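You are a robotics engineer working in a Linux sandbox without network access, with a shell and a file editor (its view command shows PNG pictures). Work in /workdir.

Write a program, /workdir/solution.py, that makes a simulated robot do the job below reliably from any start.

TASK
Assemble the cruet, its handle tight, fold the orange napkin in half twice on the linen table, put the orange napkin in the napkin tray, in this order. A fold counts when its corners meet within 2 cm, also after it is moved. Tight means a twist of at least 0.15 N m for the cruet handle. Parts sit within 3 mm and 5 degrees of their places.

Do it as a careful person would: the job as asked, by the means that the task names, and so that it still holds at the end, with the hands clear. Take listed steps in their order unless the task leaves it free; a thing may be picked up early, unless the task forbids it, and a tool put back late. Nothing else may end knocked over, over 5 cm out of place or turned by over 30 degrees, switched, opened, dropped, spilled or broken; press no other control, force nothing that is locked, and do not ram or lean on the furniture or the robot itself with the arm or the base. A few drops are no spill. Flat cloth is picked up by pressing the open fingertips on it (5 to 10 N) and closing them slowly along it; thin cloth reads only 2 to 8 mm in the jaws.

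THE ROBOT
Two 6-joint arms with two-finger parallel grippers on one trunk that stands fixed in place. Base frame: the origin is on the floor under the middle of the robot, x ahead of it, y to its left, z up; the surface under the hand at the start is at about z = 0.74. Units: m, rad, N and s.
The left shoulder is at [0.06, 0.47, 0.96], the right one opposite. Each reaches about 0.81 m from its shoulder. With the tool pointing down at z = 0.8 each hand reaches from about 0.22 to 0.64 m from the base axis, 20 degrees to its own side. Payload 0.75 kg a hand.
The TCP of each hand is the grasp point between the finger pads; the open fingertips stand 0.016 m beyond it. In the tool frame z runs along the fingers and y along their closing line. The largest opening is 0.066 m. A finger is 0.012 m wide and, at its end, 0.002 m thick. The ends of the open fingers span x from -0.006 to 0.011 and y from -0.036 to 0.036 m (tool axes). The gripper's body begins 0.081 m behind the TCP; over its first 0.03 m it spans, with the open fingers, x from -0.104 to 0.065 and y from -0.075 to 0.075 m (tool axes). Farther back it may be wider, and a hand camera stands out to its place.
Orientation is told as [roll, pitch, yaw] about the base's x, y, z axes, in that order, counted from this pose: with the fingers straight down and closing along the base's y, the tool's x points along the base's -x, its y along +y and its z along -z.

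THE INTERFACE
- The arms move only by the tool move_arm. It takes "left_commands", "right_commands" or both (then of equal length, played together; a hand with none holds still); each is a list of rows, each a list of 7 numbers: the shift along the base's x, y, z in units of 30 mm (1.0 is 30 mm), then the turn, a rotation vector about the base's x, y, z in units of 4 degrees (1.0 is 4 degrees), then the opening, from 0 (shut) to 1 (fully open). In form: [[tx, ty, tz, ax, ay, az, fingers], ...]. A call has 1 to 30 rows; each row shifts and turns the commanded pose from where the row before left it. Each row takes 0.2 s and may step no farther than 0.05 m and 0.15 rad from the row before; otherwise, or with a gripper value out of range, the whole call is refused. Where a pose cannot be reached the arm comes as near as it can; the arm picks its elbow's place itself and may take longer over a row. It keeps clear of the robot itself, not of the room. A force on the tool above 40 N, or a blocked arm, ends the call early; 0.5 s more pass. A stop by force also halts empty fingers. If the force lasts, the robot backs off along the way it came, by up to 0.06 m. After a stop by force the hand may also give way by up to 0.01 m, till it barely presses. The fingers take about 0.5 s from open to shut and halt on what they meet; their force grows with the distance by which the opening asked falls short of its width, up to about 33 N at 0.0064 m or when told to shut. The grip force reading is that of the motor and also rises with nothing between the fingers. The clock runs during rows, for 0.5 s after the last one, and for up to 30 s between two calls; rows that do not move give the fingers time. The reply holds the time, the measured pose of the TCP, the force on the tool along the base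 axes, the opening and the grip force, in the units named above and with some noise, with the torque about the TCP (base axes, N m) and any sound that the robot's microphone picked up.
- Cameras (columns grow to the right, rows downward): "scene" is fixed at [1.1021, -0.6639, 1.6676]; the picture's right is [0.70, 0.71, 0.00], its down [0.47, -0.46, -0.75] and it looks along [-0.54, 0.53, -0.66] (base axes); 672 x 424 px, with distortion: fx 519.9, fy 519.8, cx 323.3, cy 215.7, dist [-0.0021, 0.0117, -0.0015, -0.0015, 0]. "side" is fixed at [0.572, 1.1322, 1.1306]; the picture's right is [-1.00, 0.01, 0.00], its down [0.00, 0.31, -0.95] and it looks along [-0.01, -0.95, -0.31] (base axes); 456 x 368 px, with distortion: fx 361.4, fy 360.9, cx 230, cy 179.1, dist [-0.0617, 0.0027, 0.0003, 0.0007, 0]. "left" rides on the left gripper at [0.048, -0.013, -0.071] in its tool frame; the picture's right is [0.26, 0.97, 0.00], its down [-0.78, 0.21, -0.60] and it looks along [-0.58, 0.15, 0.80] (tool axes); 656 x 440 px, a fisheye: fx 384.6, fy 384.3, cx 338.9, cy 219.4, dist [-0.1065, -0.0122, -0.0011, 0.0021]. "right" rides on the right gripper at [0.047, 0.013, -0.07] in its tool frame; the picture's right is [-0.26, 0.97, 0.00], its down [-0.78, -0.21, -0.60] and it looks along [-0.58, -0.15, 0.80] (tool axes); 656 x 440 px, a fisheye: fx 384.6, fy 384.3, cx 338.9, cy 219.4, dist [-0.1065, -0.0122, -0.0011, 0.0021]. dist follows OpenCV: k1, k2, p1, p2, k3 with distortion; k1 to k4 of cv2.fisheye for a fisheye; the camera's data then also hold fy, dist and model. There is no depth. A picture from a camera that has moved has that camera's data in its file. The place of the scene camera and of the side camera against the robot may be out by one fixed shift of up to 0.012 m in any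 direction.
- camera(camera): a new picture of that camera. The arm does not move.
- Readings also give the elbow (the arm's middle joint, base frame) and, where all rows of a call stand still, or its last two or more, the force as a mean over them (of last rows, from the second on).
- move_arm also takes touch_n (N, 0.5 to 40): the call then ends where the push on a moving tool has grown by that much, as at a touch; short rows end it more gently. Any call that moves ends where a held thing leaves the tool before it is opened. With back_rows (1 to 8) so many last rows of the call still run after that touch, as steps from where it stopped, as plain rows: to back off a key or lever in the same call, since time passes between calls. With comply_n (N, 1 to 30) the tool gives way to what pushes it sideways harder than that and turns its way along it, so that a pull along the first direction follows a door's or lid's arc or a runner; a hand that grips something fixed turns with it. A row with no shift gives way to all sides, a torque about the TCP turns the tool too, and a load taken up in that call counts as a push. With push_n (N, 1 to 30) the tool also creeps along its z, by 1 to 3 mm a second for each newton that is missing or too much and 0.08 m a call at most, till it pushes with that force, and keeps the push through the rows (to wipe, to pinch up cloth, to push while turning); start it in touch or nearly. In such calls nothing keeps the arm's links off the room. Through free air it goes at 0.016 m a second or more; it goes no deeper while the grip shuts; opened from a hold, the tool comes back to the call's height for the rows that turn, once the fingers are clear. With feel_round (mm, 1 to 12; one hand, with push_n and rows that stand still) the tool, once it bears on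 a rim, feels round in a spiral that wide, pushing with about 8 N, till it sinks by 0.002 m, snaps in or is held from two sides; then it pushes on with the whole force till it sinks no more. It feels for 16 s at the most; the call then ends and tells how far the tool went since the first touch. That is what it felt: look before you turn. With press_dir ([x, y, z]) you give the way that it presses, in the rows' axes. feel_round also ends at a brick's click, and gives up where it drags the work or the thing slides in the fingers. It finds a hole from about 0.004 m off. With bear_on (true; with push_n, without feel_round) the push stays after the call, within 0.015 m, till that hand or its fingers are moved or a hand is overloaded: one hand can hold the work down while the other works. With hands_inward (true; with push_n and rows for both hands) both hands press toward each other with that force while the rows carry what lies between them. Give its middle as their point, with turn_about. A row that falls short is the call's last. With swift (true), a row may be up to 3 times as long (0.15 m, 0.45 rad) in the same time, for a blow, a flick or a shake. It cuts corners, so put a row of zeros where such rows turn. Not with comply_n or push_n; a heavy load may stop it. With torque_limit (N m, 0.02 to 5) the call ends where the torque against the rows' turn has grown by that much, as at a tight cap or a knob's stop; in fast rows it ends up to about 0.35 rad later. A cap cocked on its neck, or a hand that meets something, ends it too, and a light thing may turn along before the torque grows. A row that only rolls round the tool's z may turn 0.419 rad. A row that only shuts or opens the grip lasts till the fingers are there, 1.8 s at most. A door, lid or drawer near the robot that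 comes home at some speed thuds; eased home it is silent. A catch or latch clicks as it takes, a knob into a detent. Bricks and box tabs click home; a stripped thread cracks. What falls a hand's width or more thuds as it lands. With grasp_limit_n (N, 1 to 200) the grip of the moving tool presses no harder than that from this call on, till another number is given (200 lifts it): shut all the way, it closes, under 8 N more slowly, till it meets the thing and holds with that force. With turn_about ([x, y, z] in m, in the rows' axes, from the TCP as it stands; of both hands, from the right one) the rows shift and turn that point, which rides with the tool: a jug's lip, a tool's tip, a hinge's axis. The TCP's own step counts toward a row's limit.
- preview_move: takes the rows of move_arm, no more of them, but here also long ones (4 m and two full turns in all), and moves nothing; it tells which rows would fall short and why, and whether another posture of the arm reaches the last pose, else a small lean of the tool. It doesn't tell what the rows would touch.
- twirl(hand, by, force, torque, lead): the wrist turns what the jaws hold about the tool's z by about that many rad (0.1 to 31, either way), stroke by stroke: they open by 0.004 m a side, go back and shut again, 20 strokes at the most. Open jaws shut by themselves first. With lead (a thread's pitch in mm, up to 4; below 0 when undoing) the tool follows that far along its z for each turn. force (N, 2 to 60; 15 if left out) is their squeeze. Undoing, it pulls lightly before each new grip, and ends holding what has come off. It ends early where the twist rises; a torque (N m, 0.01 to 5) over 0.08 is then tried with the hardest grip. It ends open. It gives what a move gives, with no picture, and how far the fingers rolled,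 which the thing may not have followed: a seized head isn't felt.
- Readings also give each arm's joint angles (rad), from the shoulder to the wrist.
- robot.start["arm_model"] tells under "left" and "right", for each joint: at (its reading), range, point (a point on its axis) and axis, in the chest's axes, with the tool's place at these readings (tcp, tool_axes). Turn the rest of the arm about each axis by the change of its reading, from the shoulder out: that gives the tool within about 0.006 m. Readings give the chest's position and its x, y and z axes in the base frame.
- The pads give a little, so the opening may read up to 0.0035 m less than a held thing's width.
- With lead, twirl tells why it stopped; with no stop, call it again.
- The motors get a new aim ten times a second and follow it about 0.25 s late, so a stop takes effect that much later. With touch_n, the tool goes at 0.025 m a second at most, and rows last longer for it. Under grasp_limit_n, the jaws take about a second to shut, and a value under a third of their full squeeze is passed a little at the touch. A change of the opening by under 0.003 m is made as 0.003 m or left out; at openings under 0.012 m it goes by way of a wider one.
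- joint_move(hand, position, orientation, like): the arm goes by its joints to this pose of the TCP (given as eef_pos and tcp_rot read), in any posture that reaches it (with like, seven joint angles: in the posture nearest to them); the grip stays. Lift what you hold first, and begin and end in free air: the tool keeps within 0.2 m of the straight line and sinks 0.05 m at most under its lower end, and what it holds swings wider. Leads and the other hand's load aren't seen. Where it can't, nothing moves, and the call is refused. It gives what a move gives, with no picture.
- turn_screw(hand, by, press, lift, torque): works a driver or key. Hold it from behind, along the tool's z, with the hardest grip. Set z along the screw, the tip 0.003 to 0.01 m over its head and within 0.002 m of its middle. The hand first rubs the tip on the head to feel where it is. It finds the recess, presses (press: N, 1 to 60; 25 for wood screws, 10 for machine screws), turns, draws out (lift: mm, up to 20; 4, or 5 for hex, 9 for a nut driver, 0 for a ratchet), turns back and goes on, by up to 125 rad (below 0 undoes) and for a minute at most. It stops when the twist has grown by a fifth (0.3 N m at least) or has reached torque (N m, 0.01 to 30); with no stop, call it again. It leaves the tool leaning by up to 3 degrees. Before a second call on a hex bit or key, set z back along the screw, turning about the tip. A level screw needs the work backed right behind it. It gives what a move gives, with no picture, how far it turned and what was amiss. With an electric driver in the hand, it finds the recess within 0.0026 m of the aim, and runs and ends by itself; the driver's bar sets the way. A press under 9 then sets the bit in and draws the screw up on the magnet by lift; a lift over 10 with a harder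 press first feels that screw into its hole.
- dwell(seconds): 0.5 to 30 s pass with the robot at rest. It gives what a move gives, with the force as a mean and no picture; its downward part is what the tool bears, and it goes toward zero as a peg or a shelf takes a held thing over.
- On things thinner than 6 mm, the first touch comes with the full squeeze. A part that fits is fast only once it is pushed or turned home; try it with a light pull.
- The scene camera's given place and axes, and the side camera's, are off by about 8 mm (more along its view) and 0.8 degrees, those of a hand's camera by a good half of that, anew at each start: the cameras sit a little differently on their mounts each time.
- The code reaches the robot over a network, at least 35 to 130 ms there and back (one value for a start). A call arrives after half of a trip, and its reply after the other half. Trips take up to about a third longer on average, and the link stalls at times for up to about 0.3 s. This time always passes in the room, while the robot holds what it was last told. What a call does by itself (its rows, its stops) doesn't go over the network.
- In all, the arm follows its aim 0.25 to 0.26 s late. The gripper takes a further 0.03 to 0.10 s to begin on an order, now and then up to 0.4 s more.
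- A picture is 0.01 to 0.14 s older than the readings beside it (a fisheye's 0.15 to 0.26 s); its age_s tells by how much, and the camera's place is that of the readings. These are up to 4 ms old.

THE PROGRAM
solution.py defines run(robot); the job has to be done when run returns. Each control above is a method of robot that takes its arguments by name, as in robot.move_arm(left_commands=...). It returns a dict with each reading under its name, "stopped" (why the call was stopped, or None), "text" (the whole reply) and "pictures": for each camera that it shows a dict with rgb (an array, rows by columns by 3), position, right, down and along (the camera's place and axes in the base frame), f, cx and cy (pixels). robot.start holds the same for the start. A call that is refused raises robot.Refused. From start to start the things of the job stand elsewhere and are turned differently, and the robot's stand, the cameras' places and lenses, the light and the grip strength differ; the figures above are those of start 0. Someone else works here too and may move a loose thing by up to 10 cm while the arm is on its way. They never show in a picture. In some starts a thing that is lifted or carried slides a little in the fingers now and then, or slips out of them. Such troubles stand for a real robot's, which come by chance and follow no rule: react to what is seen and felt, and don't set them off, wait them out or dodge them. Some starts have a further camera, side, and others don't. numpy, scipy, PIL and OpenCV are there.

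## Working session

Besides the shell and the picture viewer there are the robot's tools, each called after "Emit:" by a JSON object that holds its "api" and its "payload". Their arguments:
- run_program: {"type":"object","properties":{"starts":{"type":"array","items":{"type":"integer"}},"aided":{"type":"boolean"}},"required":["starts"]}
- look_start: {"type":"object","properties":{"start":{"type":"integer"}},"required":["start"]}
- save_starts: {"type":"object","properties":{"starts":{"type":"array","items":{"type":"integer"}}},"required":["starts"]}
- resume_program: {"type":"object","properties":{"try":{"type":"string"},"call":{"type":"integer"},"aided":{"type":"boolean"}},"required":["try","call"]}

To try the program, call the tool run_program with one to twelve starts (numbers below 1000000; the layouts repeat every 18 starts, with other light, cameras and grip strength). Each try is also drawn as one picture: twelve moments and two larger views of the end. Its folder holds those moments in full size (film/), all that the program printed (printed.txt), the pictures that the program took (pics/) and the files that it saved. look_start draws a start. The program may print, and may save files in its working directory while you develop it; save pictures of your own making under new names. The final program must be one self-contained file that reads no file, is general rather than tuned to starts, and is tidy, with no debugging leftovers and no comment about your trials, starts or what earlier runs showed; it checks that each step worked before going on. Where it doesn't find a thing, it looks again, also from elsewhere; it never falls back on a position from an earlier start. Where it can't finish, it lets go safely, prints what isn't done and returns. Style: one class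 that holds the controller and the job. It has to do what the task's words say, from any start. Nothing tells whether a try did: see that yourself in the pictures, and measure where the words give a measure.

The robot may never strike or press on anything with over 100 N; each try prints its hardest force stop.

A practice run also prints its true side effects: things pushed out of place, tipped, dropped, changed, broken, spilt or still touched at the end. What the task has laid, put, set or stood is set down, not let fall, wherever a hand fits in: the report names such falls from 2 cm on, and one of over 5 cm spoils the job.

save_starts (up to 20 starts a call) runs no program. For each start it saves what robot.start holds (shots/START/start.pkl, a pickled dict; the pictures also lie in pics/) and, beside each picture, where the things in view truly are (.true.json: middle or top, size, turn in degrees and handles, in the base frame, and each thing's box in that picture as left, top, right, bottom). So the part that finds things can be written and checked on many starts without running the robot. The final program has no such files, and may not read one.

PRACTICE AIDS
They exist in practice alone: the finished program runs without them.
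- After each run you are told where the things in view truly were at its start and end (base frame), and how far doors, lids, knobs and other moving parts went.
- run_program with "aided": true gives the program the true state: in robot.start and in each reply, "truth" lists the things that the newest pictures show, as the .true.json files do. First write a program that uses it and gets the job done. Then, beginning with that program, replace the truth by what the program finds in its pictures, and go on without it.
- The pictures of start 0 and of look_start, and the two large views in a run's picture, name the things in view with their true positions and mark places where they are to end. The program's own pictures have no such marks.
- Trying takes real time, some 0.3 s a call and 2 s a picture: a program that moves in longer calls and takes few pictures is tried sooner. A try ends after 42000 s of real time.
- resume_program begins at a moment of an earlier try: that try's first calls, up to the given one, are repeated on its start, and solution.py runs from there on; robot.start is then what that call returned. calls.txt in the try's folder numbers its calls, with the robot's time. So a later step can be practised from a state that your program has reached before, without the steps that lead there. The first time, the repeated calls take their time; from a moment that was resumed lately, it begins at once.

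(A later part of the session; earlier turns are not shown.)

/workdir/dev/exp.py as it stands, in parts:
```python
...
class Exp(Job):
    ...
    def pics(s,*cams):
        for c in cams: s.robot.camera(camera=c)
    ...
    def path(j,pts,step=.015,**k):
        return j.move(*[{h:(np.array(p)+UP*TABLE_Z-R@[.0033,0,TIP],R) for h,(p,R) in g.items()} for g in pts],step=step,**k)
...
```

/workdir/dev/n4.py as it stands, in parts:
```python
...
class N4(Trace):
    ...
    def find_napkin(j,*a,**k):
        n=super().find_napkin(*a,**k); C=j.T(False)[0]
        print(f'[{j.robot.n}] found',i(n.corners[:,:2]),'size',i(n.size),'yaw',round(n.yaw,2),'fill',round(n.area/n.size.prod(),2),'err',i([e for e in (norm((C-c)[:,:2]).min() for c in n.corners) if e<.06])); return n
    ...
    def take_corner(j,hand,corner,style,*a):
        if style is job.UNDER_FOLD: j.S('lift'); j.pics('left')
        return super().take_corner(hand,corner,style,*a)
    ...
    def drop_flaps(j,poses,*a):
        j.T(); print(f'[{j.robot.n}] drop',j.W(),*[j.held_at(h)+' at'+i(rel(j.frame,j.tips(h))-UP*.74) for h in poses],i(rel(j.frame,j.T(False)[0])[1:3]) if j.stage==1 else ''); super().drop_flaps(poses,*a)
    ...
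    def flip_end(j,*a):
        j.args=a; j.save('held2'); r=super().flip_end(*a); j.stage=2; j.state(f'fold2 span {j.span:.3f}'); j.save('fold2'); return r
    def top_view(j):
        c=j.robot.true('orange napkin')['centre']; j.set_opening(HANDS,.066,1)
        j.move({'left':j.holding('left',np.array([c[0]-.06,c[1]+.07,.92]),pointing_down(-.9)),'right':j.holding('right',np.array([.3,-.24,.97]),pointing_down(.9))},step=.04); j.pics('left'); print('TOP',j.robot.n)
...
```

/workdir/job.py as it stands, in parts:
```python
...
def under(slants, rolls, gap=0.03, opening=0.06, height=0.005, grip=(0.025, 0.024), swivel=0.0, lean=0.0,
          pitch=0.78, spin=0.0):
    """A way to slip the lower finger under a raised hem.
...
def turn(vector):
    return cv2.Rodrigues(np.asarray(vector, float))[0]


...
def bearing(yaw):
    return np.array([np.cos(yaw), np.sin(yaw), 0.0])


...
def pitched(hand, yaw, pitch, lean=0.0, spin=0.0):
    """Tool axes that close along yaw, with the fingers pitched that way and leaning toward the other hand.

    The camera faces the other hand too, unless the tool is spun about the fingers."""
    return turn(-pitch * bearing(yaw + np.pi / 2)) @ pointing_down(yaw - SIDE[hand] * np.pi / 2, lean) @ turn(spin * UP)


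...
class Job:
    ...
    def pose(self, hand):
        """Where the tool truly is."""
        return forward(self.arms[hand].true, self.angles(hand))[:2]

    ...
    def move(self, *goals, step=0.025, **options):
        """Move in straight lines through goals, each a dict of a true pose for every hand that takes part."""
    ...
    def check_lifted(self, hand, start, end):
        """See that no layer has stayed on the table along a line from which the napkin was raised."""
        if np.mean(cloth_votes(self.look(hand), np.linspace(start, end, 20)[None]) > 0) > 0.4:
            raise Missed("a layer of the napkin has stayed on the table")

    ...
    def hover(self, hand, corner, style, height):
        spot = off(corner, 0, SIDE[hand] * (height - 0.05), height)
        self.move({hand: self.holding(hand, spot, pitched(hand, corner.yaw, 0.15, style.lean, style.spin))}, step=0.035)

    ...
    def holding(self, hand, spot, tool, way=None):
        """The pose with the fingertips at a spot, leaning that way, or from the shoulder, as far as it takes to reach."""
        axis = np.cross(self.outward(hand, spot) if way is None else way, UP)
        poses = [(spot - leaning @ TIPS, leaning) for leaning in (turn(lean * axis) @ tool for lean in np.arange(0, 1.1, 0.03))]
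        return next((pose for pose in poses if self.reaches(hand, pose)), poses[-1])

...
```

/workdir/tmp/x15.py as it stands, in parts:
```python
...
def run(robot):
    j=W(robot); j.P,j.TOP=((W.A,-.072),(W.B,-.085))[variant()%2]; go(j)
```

```bash
cd /workdir; cat > tmp/k2.py <<'E'
import sys,re,glob,numpy as np
V=lambda s:np.array(eval(s))
R=[]
for d in sorted(glob.glob('/workdir/runs/*')):
    n=int(d.split('/')[-1][:3])
    if n<int(sys.argv[1]) or n>int(sys.argv[2]): continue
    try: T=open(d+'/out.txt').read()
    except: continue
    if '## fold1' not in T: continue
    T=T[T.rindex('## fold1'):]
    a=re.search(r'fold1 0-3(\S+) 1-2(\S+) z (\S+).*top (\d+)',T); w=re.search(r'shut w\[(\d+)',T)
    m=re.search(r'margin .* 0(\[\S+) 3(\S+)',T)
    if a: R.append((V(a[1])[1],V(a[1])[0],V(a[2])[1],int(a[4]),V(a[3])[0],n,d[-2:],w and int(w[1]),m and (V(m[1])-V(m[2]))[:2].tolist()))
y=None
for r in sorted(R,key=lambda r:r[:3]):
    if r[0]!=y: y=r[0]; print('\ny',y,end=': ')
    std=r[5]<=208 or r[5] in(221,222,223)
    print(f'x{r[1]} far{r[2]} h{r[3]}'+(f' w{r[7]} T{r[8] and r[8][1]}' if std else ''),end=' | ')
E
python3 tmp/k2.py 185 230
```

```text
y -8: x-5 far5 h15 w85 T16 | 
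y -7: x-11 far-5 h15 w89 T2 | x-7 far-3 h15 w84 T4 | x-6 far-3 h8 w90 T13 | 
y -6: x-8 far-6 h15 w78 T9 | x-8 far-3 h9 w85 T12 | 
y -5: x-8 far-4 h15 w21 T6 | x-7 far-3 h9 w81 T12 | x-6 far-2 h5 w22 T17 | x-6 far-2 h8 w21 T7 | x-6 far-2 h5 w83 T8 | x-5 far0 h5 w87 T15 | 
y -4: x-7 far-3 h8 w19 T10 | x-6 far-2 h7 w22 T13 | x-5 far-1 h5 | x-5 far0 h6 | x-4 far-1 h6 w38 T1 | x-4 far-1 h5 w48 T2 | x-3 far2 h9 w74 T1 | x-1 far-1 h10 w64 T4 | x-1 far2 h17 w39 T3 | x1 far-2 h13 w22 T4 | 
y -3: x-6 far-1 h7 w42 T-1 | x-5 far-1 h5 w19 T3 | x-5 far-1 h5 | x-5 far0 h7 w21 T4 | x-5 far1 h7 w59 T3 | x-4 far-1 h6 | x-4 far2 h17 w65 T24 | x-4 far2 h9 w65 T0 | x-3 far-1 h5 | x-3 far1 h6 w32 T1 | x-1 far0 h11 w55 T2 | x1 far0 h10 w31 T21 | 
y -2: x-6 far1 h5 w20 T12 | x-5 far-2 h5 | x-5 far-1 h5 w25 T17 | x-5 far0 h5 w65 T4 | x-5 far0 h5 w78 T4 | x-5 far0 h5 w38 T2 | x-5 far0 h5 | x-5 far1 h7 w73 T1 | x-5 far4 h5 w78 T-1 | x-4 far2 h5 w45 T1 | x-4 far5 h15 w37 T2 | x-3 far-1 h5 | x-3 far0 h6 w70 T-1 | x-3 far0 h5 | x-3 far0 h5 w63 T14 | x-3 far0 h4 w36 T3 | x-3 far0 h6 w0 TNone | x-3 far0 h6 | x-3 far1 h6 w33 T1 | x-2 far1 h6 w32 T12 | x-2 far1 h7 | x-2 far2 h6 w61 T2 | x-1 far4 h10 w63 T2 | x0 far2 h5 | x1 far2 h8 w56 T6 | x1 far2 h7 | 
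y -1: x-5 far1 h6 w19 T0 | x-5 far3 h11 | x-4 far3 h5 w43 T2 | x-2 far1 h6 w65 T2 | x-2 far1 h7 | x-2 far2 h6 | x-2 far5 h17 | x-2 far5 h6 | x-1 far2 h10 | x0 far1 h5 w59 T7 | x1 far0 h7 | x1 far4 h7 | x6 far3 h11 | 
y 0: x-4 far1 h5 | x-3 far2 h5 | x-3 far2 h12 w25 T25 | x-2 far6 h7 w61 T4 | x0 far1 h6 w63 T10 | x0 far5 h9 | x2 far4 h8 w23 T35 | x7 far5 h10 | 
y 1: x-3 far2 h5 w61 T1 | x-2 far2 h7 | x-2 far3 h5 | x-2 far6 h15 | x0 far5 h8 | x0 far6 h6 w57 T5 | x0 far7 h8 | x1 far4 h9 w31 T28 | x1 far5 h8 w32 T9 | x2 far5 h8 w23 T23 | x2 far7 h9 | 
y 2: x-3 far3 h4 w36 T0 | x-2 far3 h5 w73 T18 | x-2 far6 h13 | x-1 far3 h6 | x-1 far4 h12 w65 T3 | x0 far4 h6 w64 T1 | x0 far4 h8 w65 T31 | x0 far7 h12 | x0 far7 h6 | x1 far3 h8 w23 T0 | x1 far5 h8 w63 T14 | x2 far5 h10 | x2 far6 h10 | x3 far5 h11 | x7 far6 h13 wNone TNone | 
y 3: x-1 far4 h6 | x-1 far4 h6 w0 TNone | x-1 far10 h14 | x0 far8 h12 | x1 far5 h13 w24 T20 | x1 far5 h9 | x3 far5 h10 | x3 far6 h10 w0 TNone | 
y 4: x-1 far5 h9 | x-1 far6 h12 | x-1 far7 h14 | x0 far6 h6 | x0 far8 h11 | x1 far4 h7 | x3 far6 h10 | x7 far7 h12 | x7 far9 h13 | 
y 5: x1 far7 h13 w34 T16 | x1 far8 h12 w22 T14 | x4 far11 h13 | x9 far10 h13 | 
y 46: x-32 far27 h31 w64 TNone | 
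```

```bash
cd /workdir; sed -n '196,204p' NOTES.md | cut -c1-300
```

```text
(no output)
```

```bash
cd /workdir && for d in runs/208_start{66,67,69,72,73,75} runs/207_start{55,59,60} runs/20[23]_*; do echo $d; grep -E "## (fold2|held3|held4|tray)" $d/out.txt | sed 's/.*## //; s/ z \S*//' ; done 2>&1 | cut -c1-110; grep -h -E "@|%%|slid" runs/203_*/out.txt | cut -c1-200 | head
```

```text
runs/208_start66
fold2 span 0.126 3-2[-1,-4] 0-2[4,-3] 1-2[-2,-3] gap 9 top 17
held3 3-2[-2,-4] 0-2[3,-5] 1-2[-2,-3] gap 8 top 31
held4 3-2[-5,-1] 0-2[1,-1] 1-2[-2,-3] gap 7 top 31
tray 3-2[-6,2] 0-2[1,2] 1-2[-1,0] gap 7 top 22
runs/208_start67
fold2 span 0.132 3-2[-7,-10] 0-2[5,13] 1-2[-9,-6] gap 26 top 25
held3 3-2[-6,-11] 0-2[7,12] 1-2[-9,-6] gap 27 top 21
held4 3-2[-9,-9] 0-2[5,16] 1-2[-9,-6] gap 28 top 34
tray 3-2[-14,-7] 0-2[9,15] 1-2[-9,-2] gap 32 top 23
runs/208_start69
fold2 span 0.117 3-2[3,1] 0-2[6,1] 1-2[-3,-2] gap 9 top 18
held3 3-2[2,1] 0-2[6,0] 1-2[-3,-2] gap 9 top 29
held4 3-2[0,6] 0-2[6,6] 1-2[-3,-2] gap 11 top 33
tray 3-2[-2,6] 0-2[5,8] 1-2[-1,1] gap 10 top 25
runs/208_start72
fold2 span 0.129 3-2[-20,-18] 0-2[-4,5] 1-2[-8,-6] gap 28 top 21
held3 3-2[-20,-15] 0-2[-4,6] 1-2[-8,-6] gap 27 top 29
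held4 3-2[-19,-18] 0-2[-4,3] 1-2[-7,-8] gap 27 top 39
tray 3-2[-28,-18] 0-2[-5,7] 1-2[-9,-2] gap 34 top 27
runs/208_start73
fold2 span 0.117 3-2[-6,-5] 0-2[6,2] 1-2[-3,-6] gap 14 top 23
held3 3-2[-6,-6] 0-2[6,2] 1-2[-4,-7] gap 14 top 23
held4 3-2[-8,-4] 0-2[5,3] 1-2[-4,-7] gap 14 top 31
tray 3-2[-12,-3] 0-2[5,5] 1-2[-3,-1] gap 19 top 22
runs/208_start75
fold2 span 0.124 3-2[-2,8] 0-2[10,19] 1-2[-8,-5] gap 30 top 20
held3 3-2[-1,8] 0-2[12,17] 1-2[-8,-4] gap 30 top 23
held4 3-2[-1,8] 0-2[12,18] 1-2[-9,-4] gap 31 top 34
tray 3-2[-5,3] 0-2[14,18] 1-2[-8,0] gap 29 top 24
runs/207_start55
fold2 span 0.120 3-2[3,6] 0-2[13,13] 1-2[-5,-5] gap 26 top 25
held3 3-2[2,5] 0-2[13,12] 1-2[-6,-6] gap 26 top 22
held4 3-2[2,7] 0-2[14,15] 1-2[-6,-6] gap 29 top 34
tray 3-2[1,7] 0-2[16,18] 1-2[-4,-1] gap 28 top 25
runs/207_start59
fold2 span 0.132 3-2[-1,-3] 0-2[11,15] 1-2[-8,-6] gap 28 top 21
held3 3-2[-1,-3] 0-2[12,15] 1-2[-9,-5] gap 29 top 30
held4 3-2[-1,-3] 0-2[11,15] 1-2[-8,-6] gap 28 top 39
tray 3-2[-4,-5] 0-2[11,15] 1-2[-8,-3] gap 26 top 28
runs/207_start60
fold2 span 0.131 3-2[-6,-13] 0-2[6,0] 1-2[-5,-2] gap 18 top 21
held3 3-2[-8,-10] 0-2[6,-1] 1-2[-4,-2] gap 18 top 21
held4 3-2[-8,-8] 0-2[5,3] 1-2[-4,-2] gap 18 top 32
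tray 3-2[-12,-6] 0-2[5,4] 1-2[-4,0] gap 20 top 23
runs/202_start50
runs/203_start50
fold2 span 0.140 3-2[-4,-12] 0-2[8,-3] 1-2[-4,-2] gap 15 top 31
slid span 0.156 real 140 r 0[-10,-1,-24] 3[9,2,-18] w[22,24] g 3.7 8.1
```

```bash
cd /workdir && for d in runs/223_start{68,72,80,89,90} runs/222_*; do echo -n "${d:5}: "; grep -E "@ " $d/out.txt | sed 's/.*@ //; s/ w\[\([0-9]*\),[0-9]*\]/ \1/; s/,[0-9]*\]/]/g; s/[][]//g; s/ [0-9]*$//' | tr '\n' '|'; echo; done 2>&1 | cut -c1-260
```

```text
223_start68: flat 660 6,3,3,7|shut 48 6,7,3,10|lift 45 3,-7,5,-7|in 45 2,-4,3,-3|free 396 3,-6,3,-6|mid 0 3,-5,3,-6|pair 0 20,-4,30,-2|
223_start72: flat 658 1,5,6,4|shut 34 1,11,6,8|lift 31 -4,9,4,4|in 31 -4,10,4,5|free 395 -4,9,4,5|mid 0 -4,9,4,5|pair 0 6,9,27,-6|
223_start80: flat 660 2,3,4,2|shut 63 1,6,4,4|lift 25 -4,2,3,-10|in 25 -4,2,3,-10|free 395 -4,2,4,-11|mid 0 -4,2,4,-11|pair 0 7,0,23,-12|
223_start89: flat 661 4,7,5,6|shut 32 3,10,5,9|lift 18 1,-5,7,-13|in 18 1,-3,7,-13|free 399 1,-5,7,-13|mid 0 1,-5,7,-13|pair 0 29,-29,37,-36|
223_start90: flat 659 3,8,8,7|shut 22 3,16,7,11|lift 22 -4,13,4,1|in 22 -4,13,4,1|free 400 -4,13,4,1|mid 0 -4,13,4,1|pair 0 11,-3,25,-14|
222_start67: flat 655 1,7,2,7|shut 31 -13,25,1,-2|lift 31 -9,14,6,-11|in 31 -10,15,4,-9|free 400 -9,13,6,-11|mid 0 -11,18,4,-9|pair 0 -5,12,33,-3|
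222_start68: flat 657 3,3,0,6|shut 36 3,2,2,4|lift 36 1,-2,1,-1|in 36 0,0,0,2|free 399 1,-2,0,-1|mid 0 0,2,0,1|pair 0 19,0,25,2|
222_start72: flat 658 0,4,3,5|
222_start75: flat 659 4,4,1,7|shut 32 -3,0,-5,3|lift 32 -3,15,-4,18|in 32 -2,25,-3,29|free 403 -3,22,-4,27|mid 0 -8,13,-6,18|pair 0 8,11,12,13|
222_start80: flat 660 6,3,7,3|shut 57 6,-4,8,-4|lift 55 3,-7,6,-7|in 55 3,-7,6,-7|free 400 5,-8,7,-9|mid 0 0,9,2,8|pair 0 17,5,30,3|
222_start88: flat 658 0,2,-2,5|
```

```bash
cd /workdir
grep -n -A8 "^def pitched\|^def pointing_down\|^def upper_side\|^def off" src/20_geom.py | grep -v '^--' | cut -d- -f2- | grep -v '^$'; head -40 dev/dry.py; cat tmp/x15.py; cat tmp/cb.py
```

```text
34:def pointing_down(yaw, lean=0.0):
    """Tool axes with the camera facing along yaw and the fingers leaning that way."""
    return turn(UP * yaw) @ turn([0, -lean, 0]) @ FINGERS_DOWN
def tipped(yaw, tilt):
    """The axes of a thing that has tipped over backward from yaw."""
    return turn(UP * yaw) @ turn([0, -tilt, 0])
50:def pitched(hand, yaw, pitch, lean=0.0, spin=0.0):
    """Tool axes that close along yaw, with the fingers pitched that way and leaning toward the other hand.
    The camera faces the other hand too, unless the tool is spun about the fingers."""
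    return turn(-pitch * bearing(yaw + np.pi / 2)) @ pointing_down(yaw - SIDE[hand] * np.pi / 2, lean) @ turn(spin * UP)
57:def upper_side(tool):
    """The way from the lower finger to the upper one."""
    return tool[:, 1] * np.sign(tool[2, 1])
 TABLE_Z):
    """The point so far ahead and to the left of a frame's origin, at a height over the table."""
    return at_height(frame.origin + turn(UP * frame.yaw) @ [ahead, left, 0], TABLE_Z + height)
def viewpoint(target, height, yaw, back):
    """A tool pose at a height over the table from which the hand's camera sees a target."""
    return at_height(target - back * bearing(yaw), TABLE_Z + height), pointing_down(yaw)
"""offline kinematic check"""
from n4 import *
BOX=np.array([(x,y,z) for x in (-.104,-.07,-.035,0,.035,.065) for y in np.linspace(-.075,.075,7) for z in(-.081,-.111) if abs(x)<.04 or abs(y)<.03]+[(0,0,z) for z in(.016,-.02,-.05)])
BB=[(np.array(a)/1e3,np.array(b)/1e3) for a,b in (((-28,-75,-111),(28,75,-81)),((-104,-25,-115),(65,25,-81)),((-25,-30,-81),(28,30,-42)),((-10,-12,-42),(14,12,0)),((-35,-35,-200),(35,35,-111)))]
PT=np.vstack([np.stack(np.meshgrid(*[np.linspace(p,q,7) for p,q in zip(a,b)]),-1).reshape(-1,3) for a,b in BB])
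def boxgap(p,q):
    L=(p[0]+PT@p[1].T-q[0])@q[1]; o=9
    for a,b in BB: d=np.abs(L-(a+b)/2)-(b-a)/2; o=min(o,(norm(np.maximum(d,0))+np.minimum(d.max(1),0)).min())
    return o
class Dry(N4):
    def __init__(j,state='080*/ahead'):
        vars(j).update(pickle.load(open(glob.glob('/workdir/runs/'+state+'.pkl')[0],'rb'))); j.robot=Record(n=0)
        for h in HANDS: j.arms[h].true=j.arms[h].read; j.arms[h].ranges=np.array([[-3.054,3.054],[-1.815,1.2217],[.035,3.107],[-3.054,3.054],[-1.83,2.199],[-3.054,3.054]])
        j.q={h:j.arms[h].read.rest.copy() for h in HANDS}; j.quiet=True; j.tag=''; j.stand_back(); j.quiet=False
    def angles(j,h): return j.q[h]
    def reset_aim(j,h): pass
    def follow(j,paths,**k):
        S={h:[] for h in paths}; gap=9
        for r in range(max(map(len,paths.values()))):
            for h,p in paths.items():
                a=j.arms[h]; q=j.q[h]=inverse(a.true,p[r],j.q[h]); B=p[r][0]+BOX@p[r][1].T; m=np.minimum(q-a.ranges[:,0],a.ranges[:,1]-q)
                tray=np.linalg.norm(np.maximum(0,np.abs(B-[.445,.32,.74])-[.118,.118,.03]),axis=1).min(); cr=np.hypot(np.maximum(0,np.linalg.norm(B[:,:2]-[.489,-.324],axis=1)-.077),np.maximum(0,B[:,2]-.83)).min()
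                S[h].append((q[4],m.min(),m.argmin(),norm(overreach(a.true,p[r],.98)),min(B[:,0].min(),(p[r][0]-.185*p[r][1][:,2])[0]),B[:-3,2].min()-.74,tray,cr))
            gap=min(gap,boxgap(*map(j.pose,HANDS))); who=''
        if not j.quiet:
            for h,s in S.items():
                s=np.array(s)
                if (j.tag or '-') in os.environ.get('TAG',j.tag or '-'): print(f'{j.tag:8s}{h[0]} q5 {s[:,0].min():5.2f} lim {s[:,1].min():5.2f}(j{int(s[s[:,1].argmin(),2])}) over {s[:,3].max()*1e3:3.0f} x {s[:,4].min()*1e3:3.0f} z {s[:,5].min()*1e3:3.0f} tray {s[:,6].min()*1e3:3.0f} cruet {s[:,7].min()*1e3:3.0f} gap {gap*1e3:3.0f}',j.q[h][3:].round(1),who if gap<.03 else '')
import sys; sys.path[:0]=['/workdir/dev']
from wn import *
def run(robot):
    j=W(robot); j.P,j.TOP=((W.A,-.072),(W.B,-.085))[variant()%2]; go(j)
import sys,glob,re,subprocess
# cb.py cols scale box cam from to run starts... : pictures between two trace labels
c,k,box,cam,a,b,r=sys.argv[1:8]; A=[]
for s in sys.argv[8:] or [d.split('start')[1] for d in sorted(glob.glob(f'/workdir/runs/{r}_*'))]:
    T=open(f'/workdir/runs/{r}_start{s}/out.txt').read(); f=lambda l,d:[int(x) for x in re.findall(r'\[(\d+)\] (?:@|##) '+l,T)] or [d]
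    A.append(f'{r}_start{s}:{cam}{f(a,9999)[0]}-{f(b,9999)[0]+1}')
subprocess.run(['rm','-f','/workdir/tmp/m.png']); subprocess.run(['python3','/workdir/tmp/cr.py',c,k,box,*A])
```

```bash
cd /workdir && cat > dev/sb.py <<'E'
"""sequence B: right scoops the open side"""
from n4 import *
class Stop(Exception): pass
LEFT=under((0.79, 0.79), (0.55, 0.55), grip=(0.022, 0.024), lean=0.35, pitch=0.7, spin=np.pi, swivel=.3)
class B(N4):
    D=.047; X=.017; TILT=(.02,.06); RIGHT=UNDER_FOLD; LEFT=LEFT; whole=False
    def assemble_cruet(j): pass
    def raise_pair(j,fold,pair):
        j.f2=fold; D=j.D
        pair.origin=j.find_corner('right',pair,j.RIGHT); j.S('flat')
        j.scoop('right',off(pair,j.X,D),pair.yaw+np.pi,j.TILT)
        j.tag='lift'; tool=turn(-.7*bearing(pair.yaw+1.05+np.pi/2))@pitched('right',pair.yaw+1.4,0)
        j.move({'right':j.holding('right',off(pair,.022,D+.019,.056),tool)},step=.015); j.S('lift'); print('  in hand',j.held_at('right'))
        j.check_lifted('right',off(pair,.012,D+.005),off(pair,.012,D+.04))
    def grip_fold(j,fold,pair):
        D=j.D; j.tag='left'
        fold.origin=j.take_corner('left',fold,j.LEFT,repeat(off(pair,.002,D+.019))).origin; j.S('fold'); j.pics('left','right')
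        j.tag='free'; tool=pitched('left',fold.yaw-1.1,.65,0,np.pi+.1)
        poses={'right':j.holding('right',off(pair,.02,D+.018,.04),j.pose('right')[1])}
        j.move({'left':j.holding('left',off(fold,.022,-.024,.03),tool),**poses},step=.01)
        job.Job.drop_flaps(j,poses,bearing(fold.yaw-np.pi/2),.05); j.S('free')
        pair=Record(origin=off(pair,-.005,.005),yaw=pair.yaw)
        j.hover('right',pair,j.RIGHT,.08); j.pics('right'); j.tag='prop'
        j.move({'left':j.holding('left',off(fold,.024,-.046,.06),tool)},step=.01); j.S('prop'); j.pics('left'); j.tag='right'
        job.Job.take_corner(j,'right',pair,j.RIGHT,repeat(off(fold,.004,-.046))); j.S('pair'); j.pics('right')
    def second_fold(j):
        strip=j.find_napkin(HALVED); fold,pair=[Record(origin=c,yaw=strip.yaw) for c in strip.corners[:2]]
        j.raise_pair(fold,pair); j.grip_fold(Record(**vars(fold)),pair); j.tag='flip'; j.flip_end()
        if not j.whole: j.top_view(); raise Stop
        j.find_napkin(QUARTERED)
    def set_down(j):
        if j.stage and not j.whole: print('FAIL',sys.exc_info()[1]); raise Stop
        super().set_down()
def go(j):
    try: j.run()
    except Stop: pass
E
cat > tmp/d1.py <<'E'
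import sys; sys.path[:0]=['/workdir/dev']
from dry import *
from sb import *
class T(Dry,B):
    S=pics=check_lifted=check_unmoved=check_hold=settle=lower=lambda *a,**k:None
    held_at=lambda *a:''; holds_cloth=lambda *a:True; margin=lambda *a:.024
    scoop=job.Job.scoop; shut=job.Job.shut; shut_on_lower_finger=job.Job.shut_on_lower_finger; take_corner=job.Job.take_corner
    def press(j,h,p): return p[0]+p[1]@TIPS-.01*UP
    def find_corner(j,h,c,s): j.hover(h,c,s,.06); return c.origin
j=T(); y=.94-np.pi/2; pair=Record(origin=np.array([.313,.004,.741]),yaw=y); fold=Record(origin=off(pair,0,.177),yaw=y)
j.tag='scoop'; j.raise_pair(fold,pair); j.grip_fold(fold,pair)
E
python3 tmp/d1.py | cut -c1-120; grep -h found runs/208_start6[6-9]/out.txt | grep "yaw -0.[5-7]" | cut -c1-100
```

```text
scoop   r q5  1.15 lim  0.42(j1) over   0 x 213 z 145 tray 156 cruet 185 gap 116 [-0.2  1.2  0.3] 
scoop   r q5  1.17 lim  0.39(j1) over   0 x 214 z 146 tray 153 cruet 233 gap  99 [-0.   1.2 -1.5] 
scoop   r q5  1.12 lim  0.31(j1) over   0 x 233 z 110 tray 142 cruet 221 gap 108 [-0.   1.1 -1.5] 
[351] found [[414,124],[320,-18],[610,-218],[708,-76]] size [364,181] yaw -0.61 fill 0.97 err [3,3]
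[357] found [[414,124],[320,-18],[606,-218],[708,-76]] size [365,183] yaw -0.62 fill 0.97 err [3,3]
[374] found [[420,132],[326,-6],[610,-212],[712,-78]] size [367,178] yaw -0.64 fill 0.97 err [7,4]
[380] found [[420,132],[326,-4],[608,-212],[710,-74]] size [367,177] yaw -0.64 fill 0.96 err [7,2]
[311] found [[416,134],[320,-6],[604,-212],[718,-88]] size [381,193] yaw -0.64 fill 0.88 err [4,3]
[317] found [[416,134],[320,-6],[602,-210],[718,-88]] size [380,192] yaw -0.64 fill 0.89 err [4,0]
[374] found [[360,134],[270,-30],[532,-190],[638,-42]] size [342,192] yaw -0.57 fill 0.89 err [24,3]
[398] found [[344,138],[254,30],[530,-190],[638,-42]] size [363,192] yaw -0.61 fill 0.89 err [5,3]
[556] found [[476,128],[326,-28],[506,-118],[586,20]] size [203,215] yaw -0.57 fill 0.8 err [6]
[335] found [[416,132],[320,-12],[602,-214],[708,-78]] size [369,182] yaw -0.62 fill 0.96 err [6,6]
[341] found [[414,132],[320,-12],[604,-212],[706,-76]] size [368,182] yaw -0.62 fill 0.97 err [6,8]Traceback (most recent call last):
  File "/workdir/tmp/d1.py", line 11, in <module>
    j.tag='scoop'; j.raise_pair(fold,pair); j.grip_fold(fold,pair)
                   ~~~~~~~~~~~~^^^^^^^^^^^
  File "/workdir/dev/sb.py", line 11, in raise_pair
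    j.scoop('right',off(pair,j.X,D),pair.yaw+np.pi,j.TILT)
    ~~~~~~~^^^^^^^^^^^^^^^^^^^^^^^^^^^^^^^^^^^^^^^^^^^^^^^
  File "/workdir/job.py", line 1480, in scoop
    self.pinch(hand, poses, openings, 0.003 * bearing(yaw - np.pi / 2))
    ~~~~~~~~~~^^^^^^^^^^^^^^^^^^^^^^^^^^^^^^^^^^^^^^^^^^^^^^^^^^^^^^^^^
  File "/workdir/job.py", line 1467, in pinch
    self.shut(hand, [(place + shift, tool) for place, tool in poses], openings)
    ~~~~~~~~~^^^^^^^^^^^^^^^^^^^^^^^^^^^^^^^^^^^^^^^^^^^^^^^^^^^^^^^^^^^^^^^^^^
  File "/workdir/job.py", line 1455, in shut
    self.taken[hand] = poses[-1]
    ^^^^^^^^^^
AttributeError: 'T' object has no attribute 'taken'
```

```bash
cd /workdir && sed -i 's/^j=T(); y=.94-np.pi\/2; pair=Record(origin=np.array(\[.313,.004,.741\])/j=T(); j.taken={}; y=.94-np.pi\/2; pair=Record(origin=np.array([.322,-.01,.741])/' tmp/d1.py && python3 tmp/d1.py | cut -c1-120 | tail -n +3
```

```text
scoop   r q5  1.09 lim  0.34(j1) over   0 x 242 z 110 tray 153 cruet 205 gap 118 [-0.   1.1 -1.5] 
scoop   r q5  1.06 lim  0.22(j1) over   0 x 242 z  92 tray 128 cruet 204 gap 137 [-0.   1.1 -1.5] 
lift    r q5  0.58 lim  0.28(j1) over   0 x 224 z  76 tray 135 cruet 219 gap 136 [-0.9  0.6 -0.5] 
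  in hand 
left    l q5  0.89 lim  0.61(j1) over   0 x 234 z 110 tray  65 cruet 365 gap  82 [0.5 0.9 1.2] 
left    l q5  0.42 lim  0.59(j1) over   0 x 297 z  43 tray  18 cruet 324 gap  12 [1.4 0.4 0.1] 
left    l q5  0.42 lim  0.51(j1) over   0 x 303 z  43 tray  14 cruet 294 gap  19 [1.2 0.5 0.3] 
left    l q5  0.61 lim  0.43(j1) over   0 x 374 z  45 tray  15 cruet 325 gap  78 [0.9 0.8 0.3] 
left    l q5  0.74 lim  0.43(j1) over   0 x 373 z  32 tray   2 cruet 325 gap  79 [1.  0.7 0.2] 
free    l q5  0.74 lim  0.46(j1) over   0 x 373 z  35 tray   5 cruet 346 gap  67 [ 0.9  0.8 -0.4] 
free    r q5  0.56 lim  0.45(j1) over   0 x 222 z  60 tray 140 cruet 228 gap  67 [-1.   0.6 -0.4] 
free    r q5  0.56 lim  0.45(j1) over   0 x 209 z  60 tray 140 cruet 224 gap  67 [-1.   0.6 -0.4] 
free    r q5  0.56 lim  0.55(j1) over   0 x 207 z  80 tray 171 cruet 223 gap  93 [-0.8  0.7 -0.6] 
free    r q5  0.73 lim  0.53(j1) over   0 x 204 z 156 tray 184 cruet 228 gap  63 [-0.2  1.2  0.2] 
prop    l q5  0.78 lim  0.52(j1) over   0 x 363 z  68 tray  38 cruet 333 gap  35 [ 0.9  0.8 -0.3] 
right   r q5  1.21 lim  0.43(j1) over   0 x 221 z 145 tray 160 cruet 227 gap  15 [-0.2  1.2  0.2] 
right   r q5  1.08 lim  0.05(j1) over   0 x 222 z  39 tray  64 cruet 234 gap -16 [-0.8  1.1  0.8] 
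right   r q5  1.01 lim  0.07(j1) over   0 x 229 z  38 tray  67 cruet 244 gap -15 [-0.9  1.1  0.4] 
right   r q5  0.49 lim  0.32(j1) over   0 x 230 z  46 tray 105 cruet 214 gap  48 [-1.1  0.5  0. ] 
right   r q5  0.48 lim  0.47(j1) over   0 x 213 z  33 tray 147 cruet 214 gap  67 [-1.2  0.5  0.2] 
```

```bash
cd /workdir && sed -i "s/fold.yaw-1.1,.65,0,np.pi+.1/fold.yaw-j.PROP[0],j.PROP[1],0,np.pi+j.PROP[2]/; s/whole=False/whole=False; PROP=(1.2,.7,.1)/" dev/sb.py && cat >> tmp/d1.py <<'E'
E
sed -i 's/^j.tag=.scoop.; /exec(sys.argv[1]); j.tag="scoop"; /' tmp/d1.py
for v in "j.LEFT=under((.79,1.05),(.55,.1),grip=(.022,.024),lean=.35,pitch=.72,spin=np.pi); j.RIGHT=under((.7,.5),(.8,0),gap=.03,height=.007,grip=(.022,.024))" "j.LEFT=under((.79,1.15),(.55,0),grip=(.022,.024),lean=.35,pitch=.7,spin=np.pi); j.RIGHT=under((.8,.5),(.7,0),gap=.025,height=.007,grip=(.022,.024)); j.PROP=(1.25,.75,.1)"; do python3 tmp/d1.py "$v" | cut -c1-100 | grep -E "^(left|right|prop)" | tail -n +3; echo; done
```

```text
left    l q5  0.43 lim  0.47(j1) over   0 x 303 z  41 tray  18 cruet 295 gap  21 [ 1.1  0.7 -0.2] 
left    l q5  0.72 lim  0.45(j1) over   0 x 374 z  29 tray   0 cruet 327 gap  69 [ 1.1  0.7 -0.3] 
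prop    l q5  0.88 lim  0.48(j1) over   0 x 369 z  62 tray  32 cruet 333 gap  44 [ 0.9  0.9 -0.4] 
right   r q5  1.21 lim  0.43(j1) over   0 x 221 z 145 tray 160 cruet 227 gap  24 [-0.2  1.2  0.2] 
right   r q5  1.03 lim  0.15(j1) over   0 x 220 z  39 tray  80 cruet 233 gap   6 [-0.9  1.   0.9] 
right   r q5  0.96 lim  0.16(j1) over   0 x 229 z  38 tray  83 cruet 234 gap   3 [-0.9  1.1  0.4] 
right   r q5  1.09 lim  0.24(j1) over   0 x 209 z  24 tray  91 cruet 246 gap  49 [-0.9  1.1  0.4] 

left    l q5  0.42 lim  0.45(j1) over   0 x 303 z  43 tray  21 cruet 294 gap  19 [ 1.   0.8 -0.3] 
left    l q5  0.80 lim  0.43(j1) over   0 x 374 z  33 tray   3 cruet 327 gap  61 [ 1.   0.8 -0.4] 
prop    l q5  0.94 lim  0.45(j1) over   0 x 374 z  55 tray  25 cruet 333 gap  51 [ 1.   0.9 -0.5] 
right   r q5  1.21 lim  0.43(j1) over   0 x 221 z 145 tray 160 cruet 227 gap  31 [-0.2  1.2  0.2] 
right   r q5  0.95 lim  0.17(j1) over   0 x 221 z  38 tray  84 cruet 234 gap  10 [-0.9  0.9  0.8] 
right   r q5  0.87 lim  0.18(j1) over   0 x 229 z  38 tray  86 cruet 234 gap   7 [-0.9  1.1  0.4] 
right   r q5  1.09 lim  0.24(j1) over   0 x 209 z  24 tray  91 cruet 246 gap  51 [-0.9  1.1  0.4] 
```

```bash
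cd /workdir && python3 - <<'E'
s=open('dev/sb.py').read()
s=s.replace("LEFT=under((0.79, 0.79), (0.55, 0.55), grip=(0.022, 0.024), lean=0.35, pitch=0.7, spin=np.pi, swivel=.3)","LEFT=under((0.79, 1.12), (0.55, 0.1), grip=(0.022, 0.024), lean=0.35, pitch=0.68, spin=np.pi)\nRIGHT=under((.8,.5),(.7,0),gap=.025,height=.007,grip=(.022,.024))")
s=s.replace("RIGHT=UNDER_FOLD","RIGHT=RIGHT").replace("PROP=(1.2,.7,.1)","PROP=(1.22,.75,.1)")
open('dev/sb.py','w').write(s)
E
python3 tmp/d1.py pass | cut -c1-100 | grep -E "^(left|right)" | tail -n +2
cat > solution.py <<'E'
import sys; sys.path[:0]=['/workdir/dev']
from sb import *
def run(robot): go(B(robot))
E
cp solution.py tmp/x16.py
```

```text
left    l q5  0.41 lim  0.59(j1) over   0 x 297 z  45 tray  21 cruet 324 gap  10 [1.4 0.4 0.2] 
left    l q5  0.41 lim  0.46(j1) over   0 x 304 z  45 tray  23 cruet 294 gap  18 [ 1.   0.8 -0.2] 
left    l q5  0.77 lim  0.44(j1) over   0 x 378 z  33 tray   3 cruet 326 gap  65 [ 1.   0.8 -0.3] 
right   r q5  1.21 lim  0.43(j1) over   0 x 221 z 145 tray 160 cruet 227 gap  30 [-0.2  1.2  0.2] 
right   r q5  0.95 lim  0.17(j1) over   0 x 221 z  38 tray  84 cruet 234 gap   7 [-0.9  0.9  0.8] 
right   r q5  0.87 lim  0.18(j1) over   0 x 229 z  38 tray  86 cruet 234 gap   7 [-0.9  1.1  0.4] 
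right   r q5  1.09 lim  0.24(j1) over   0 x 209 z  24 tray  91 cruet 246 gap  50 [-0.9  1.1  0.4] 
```

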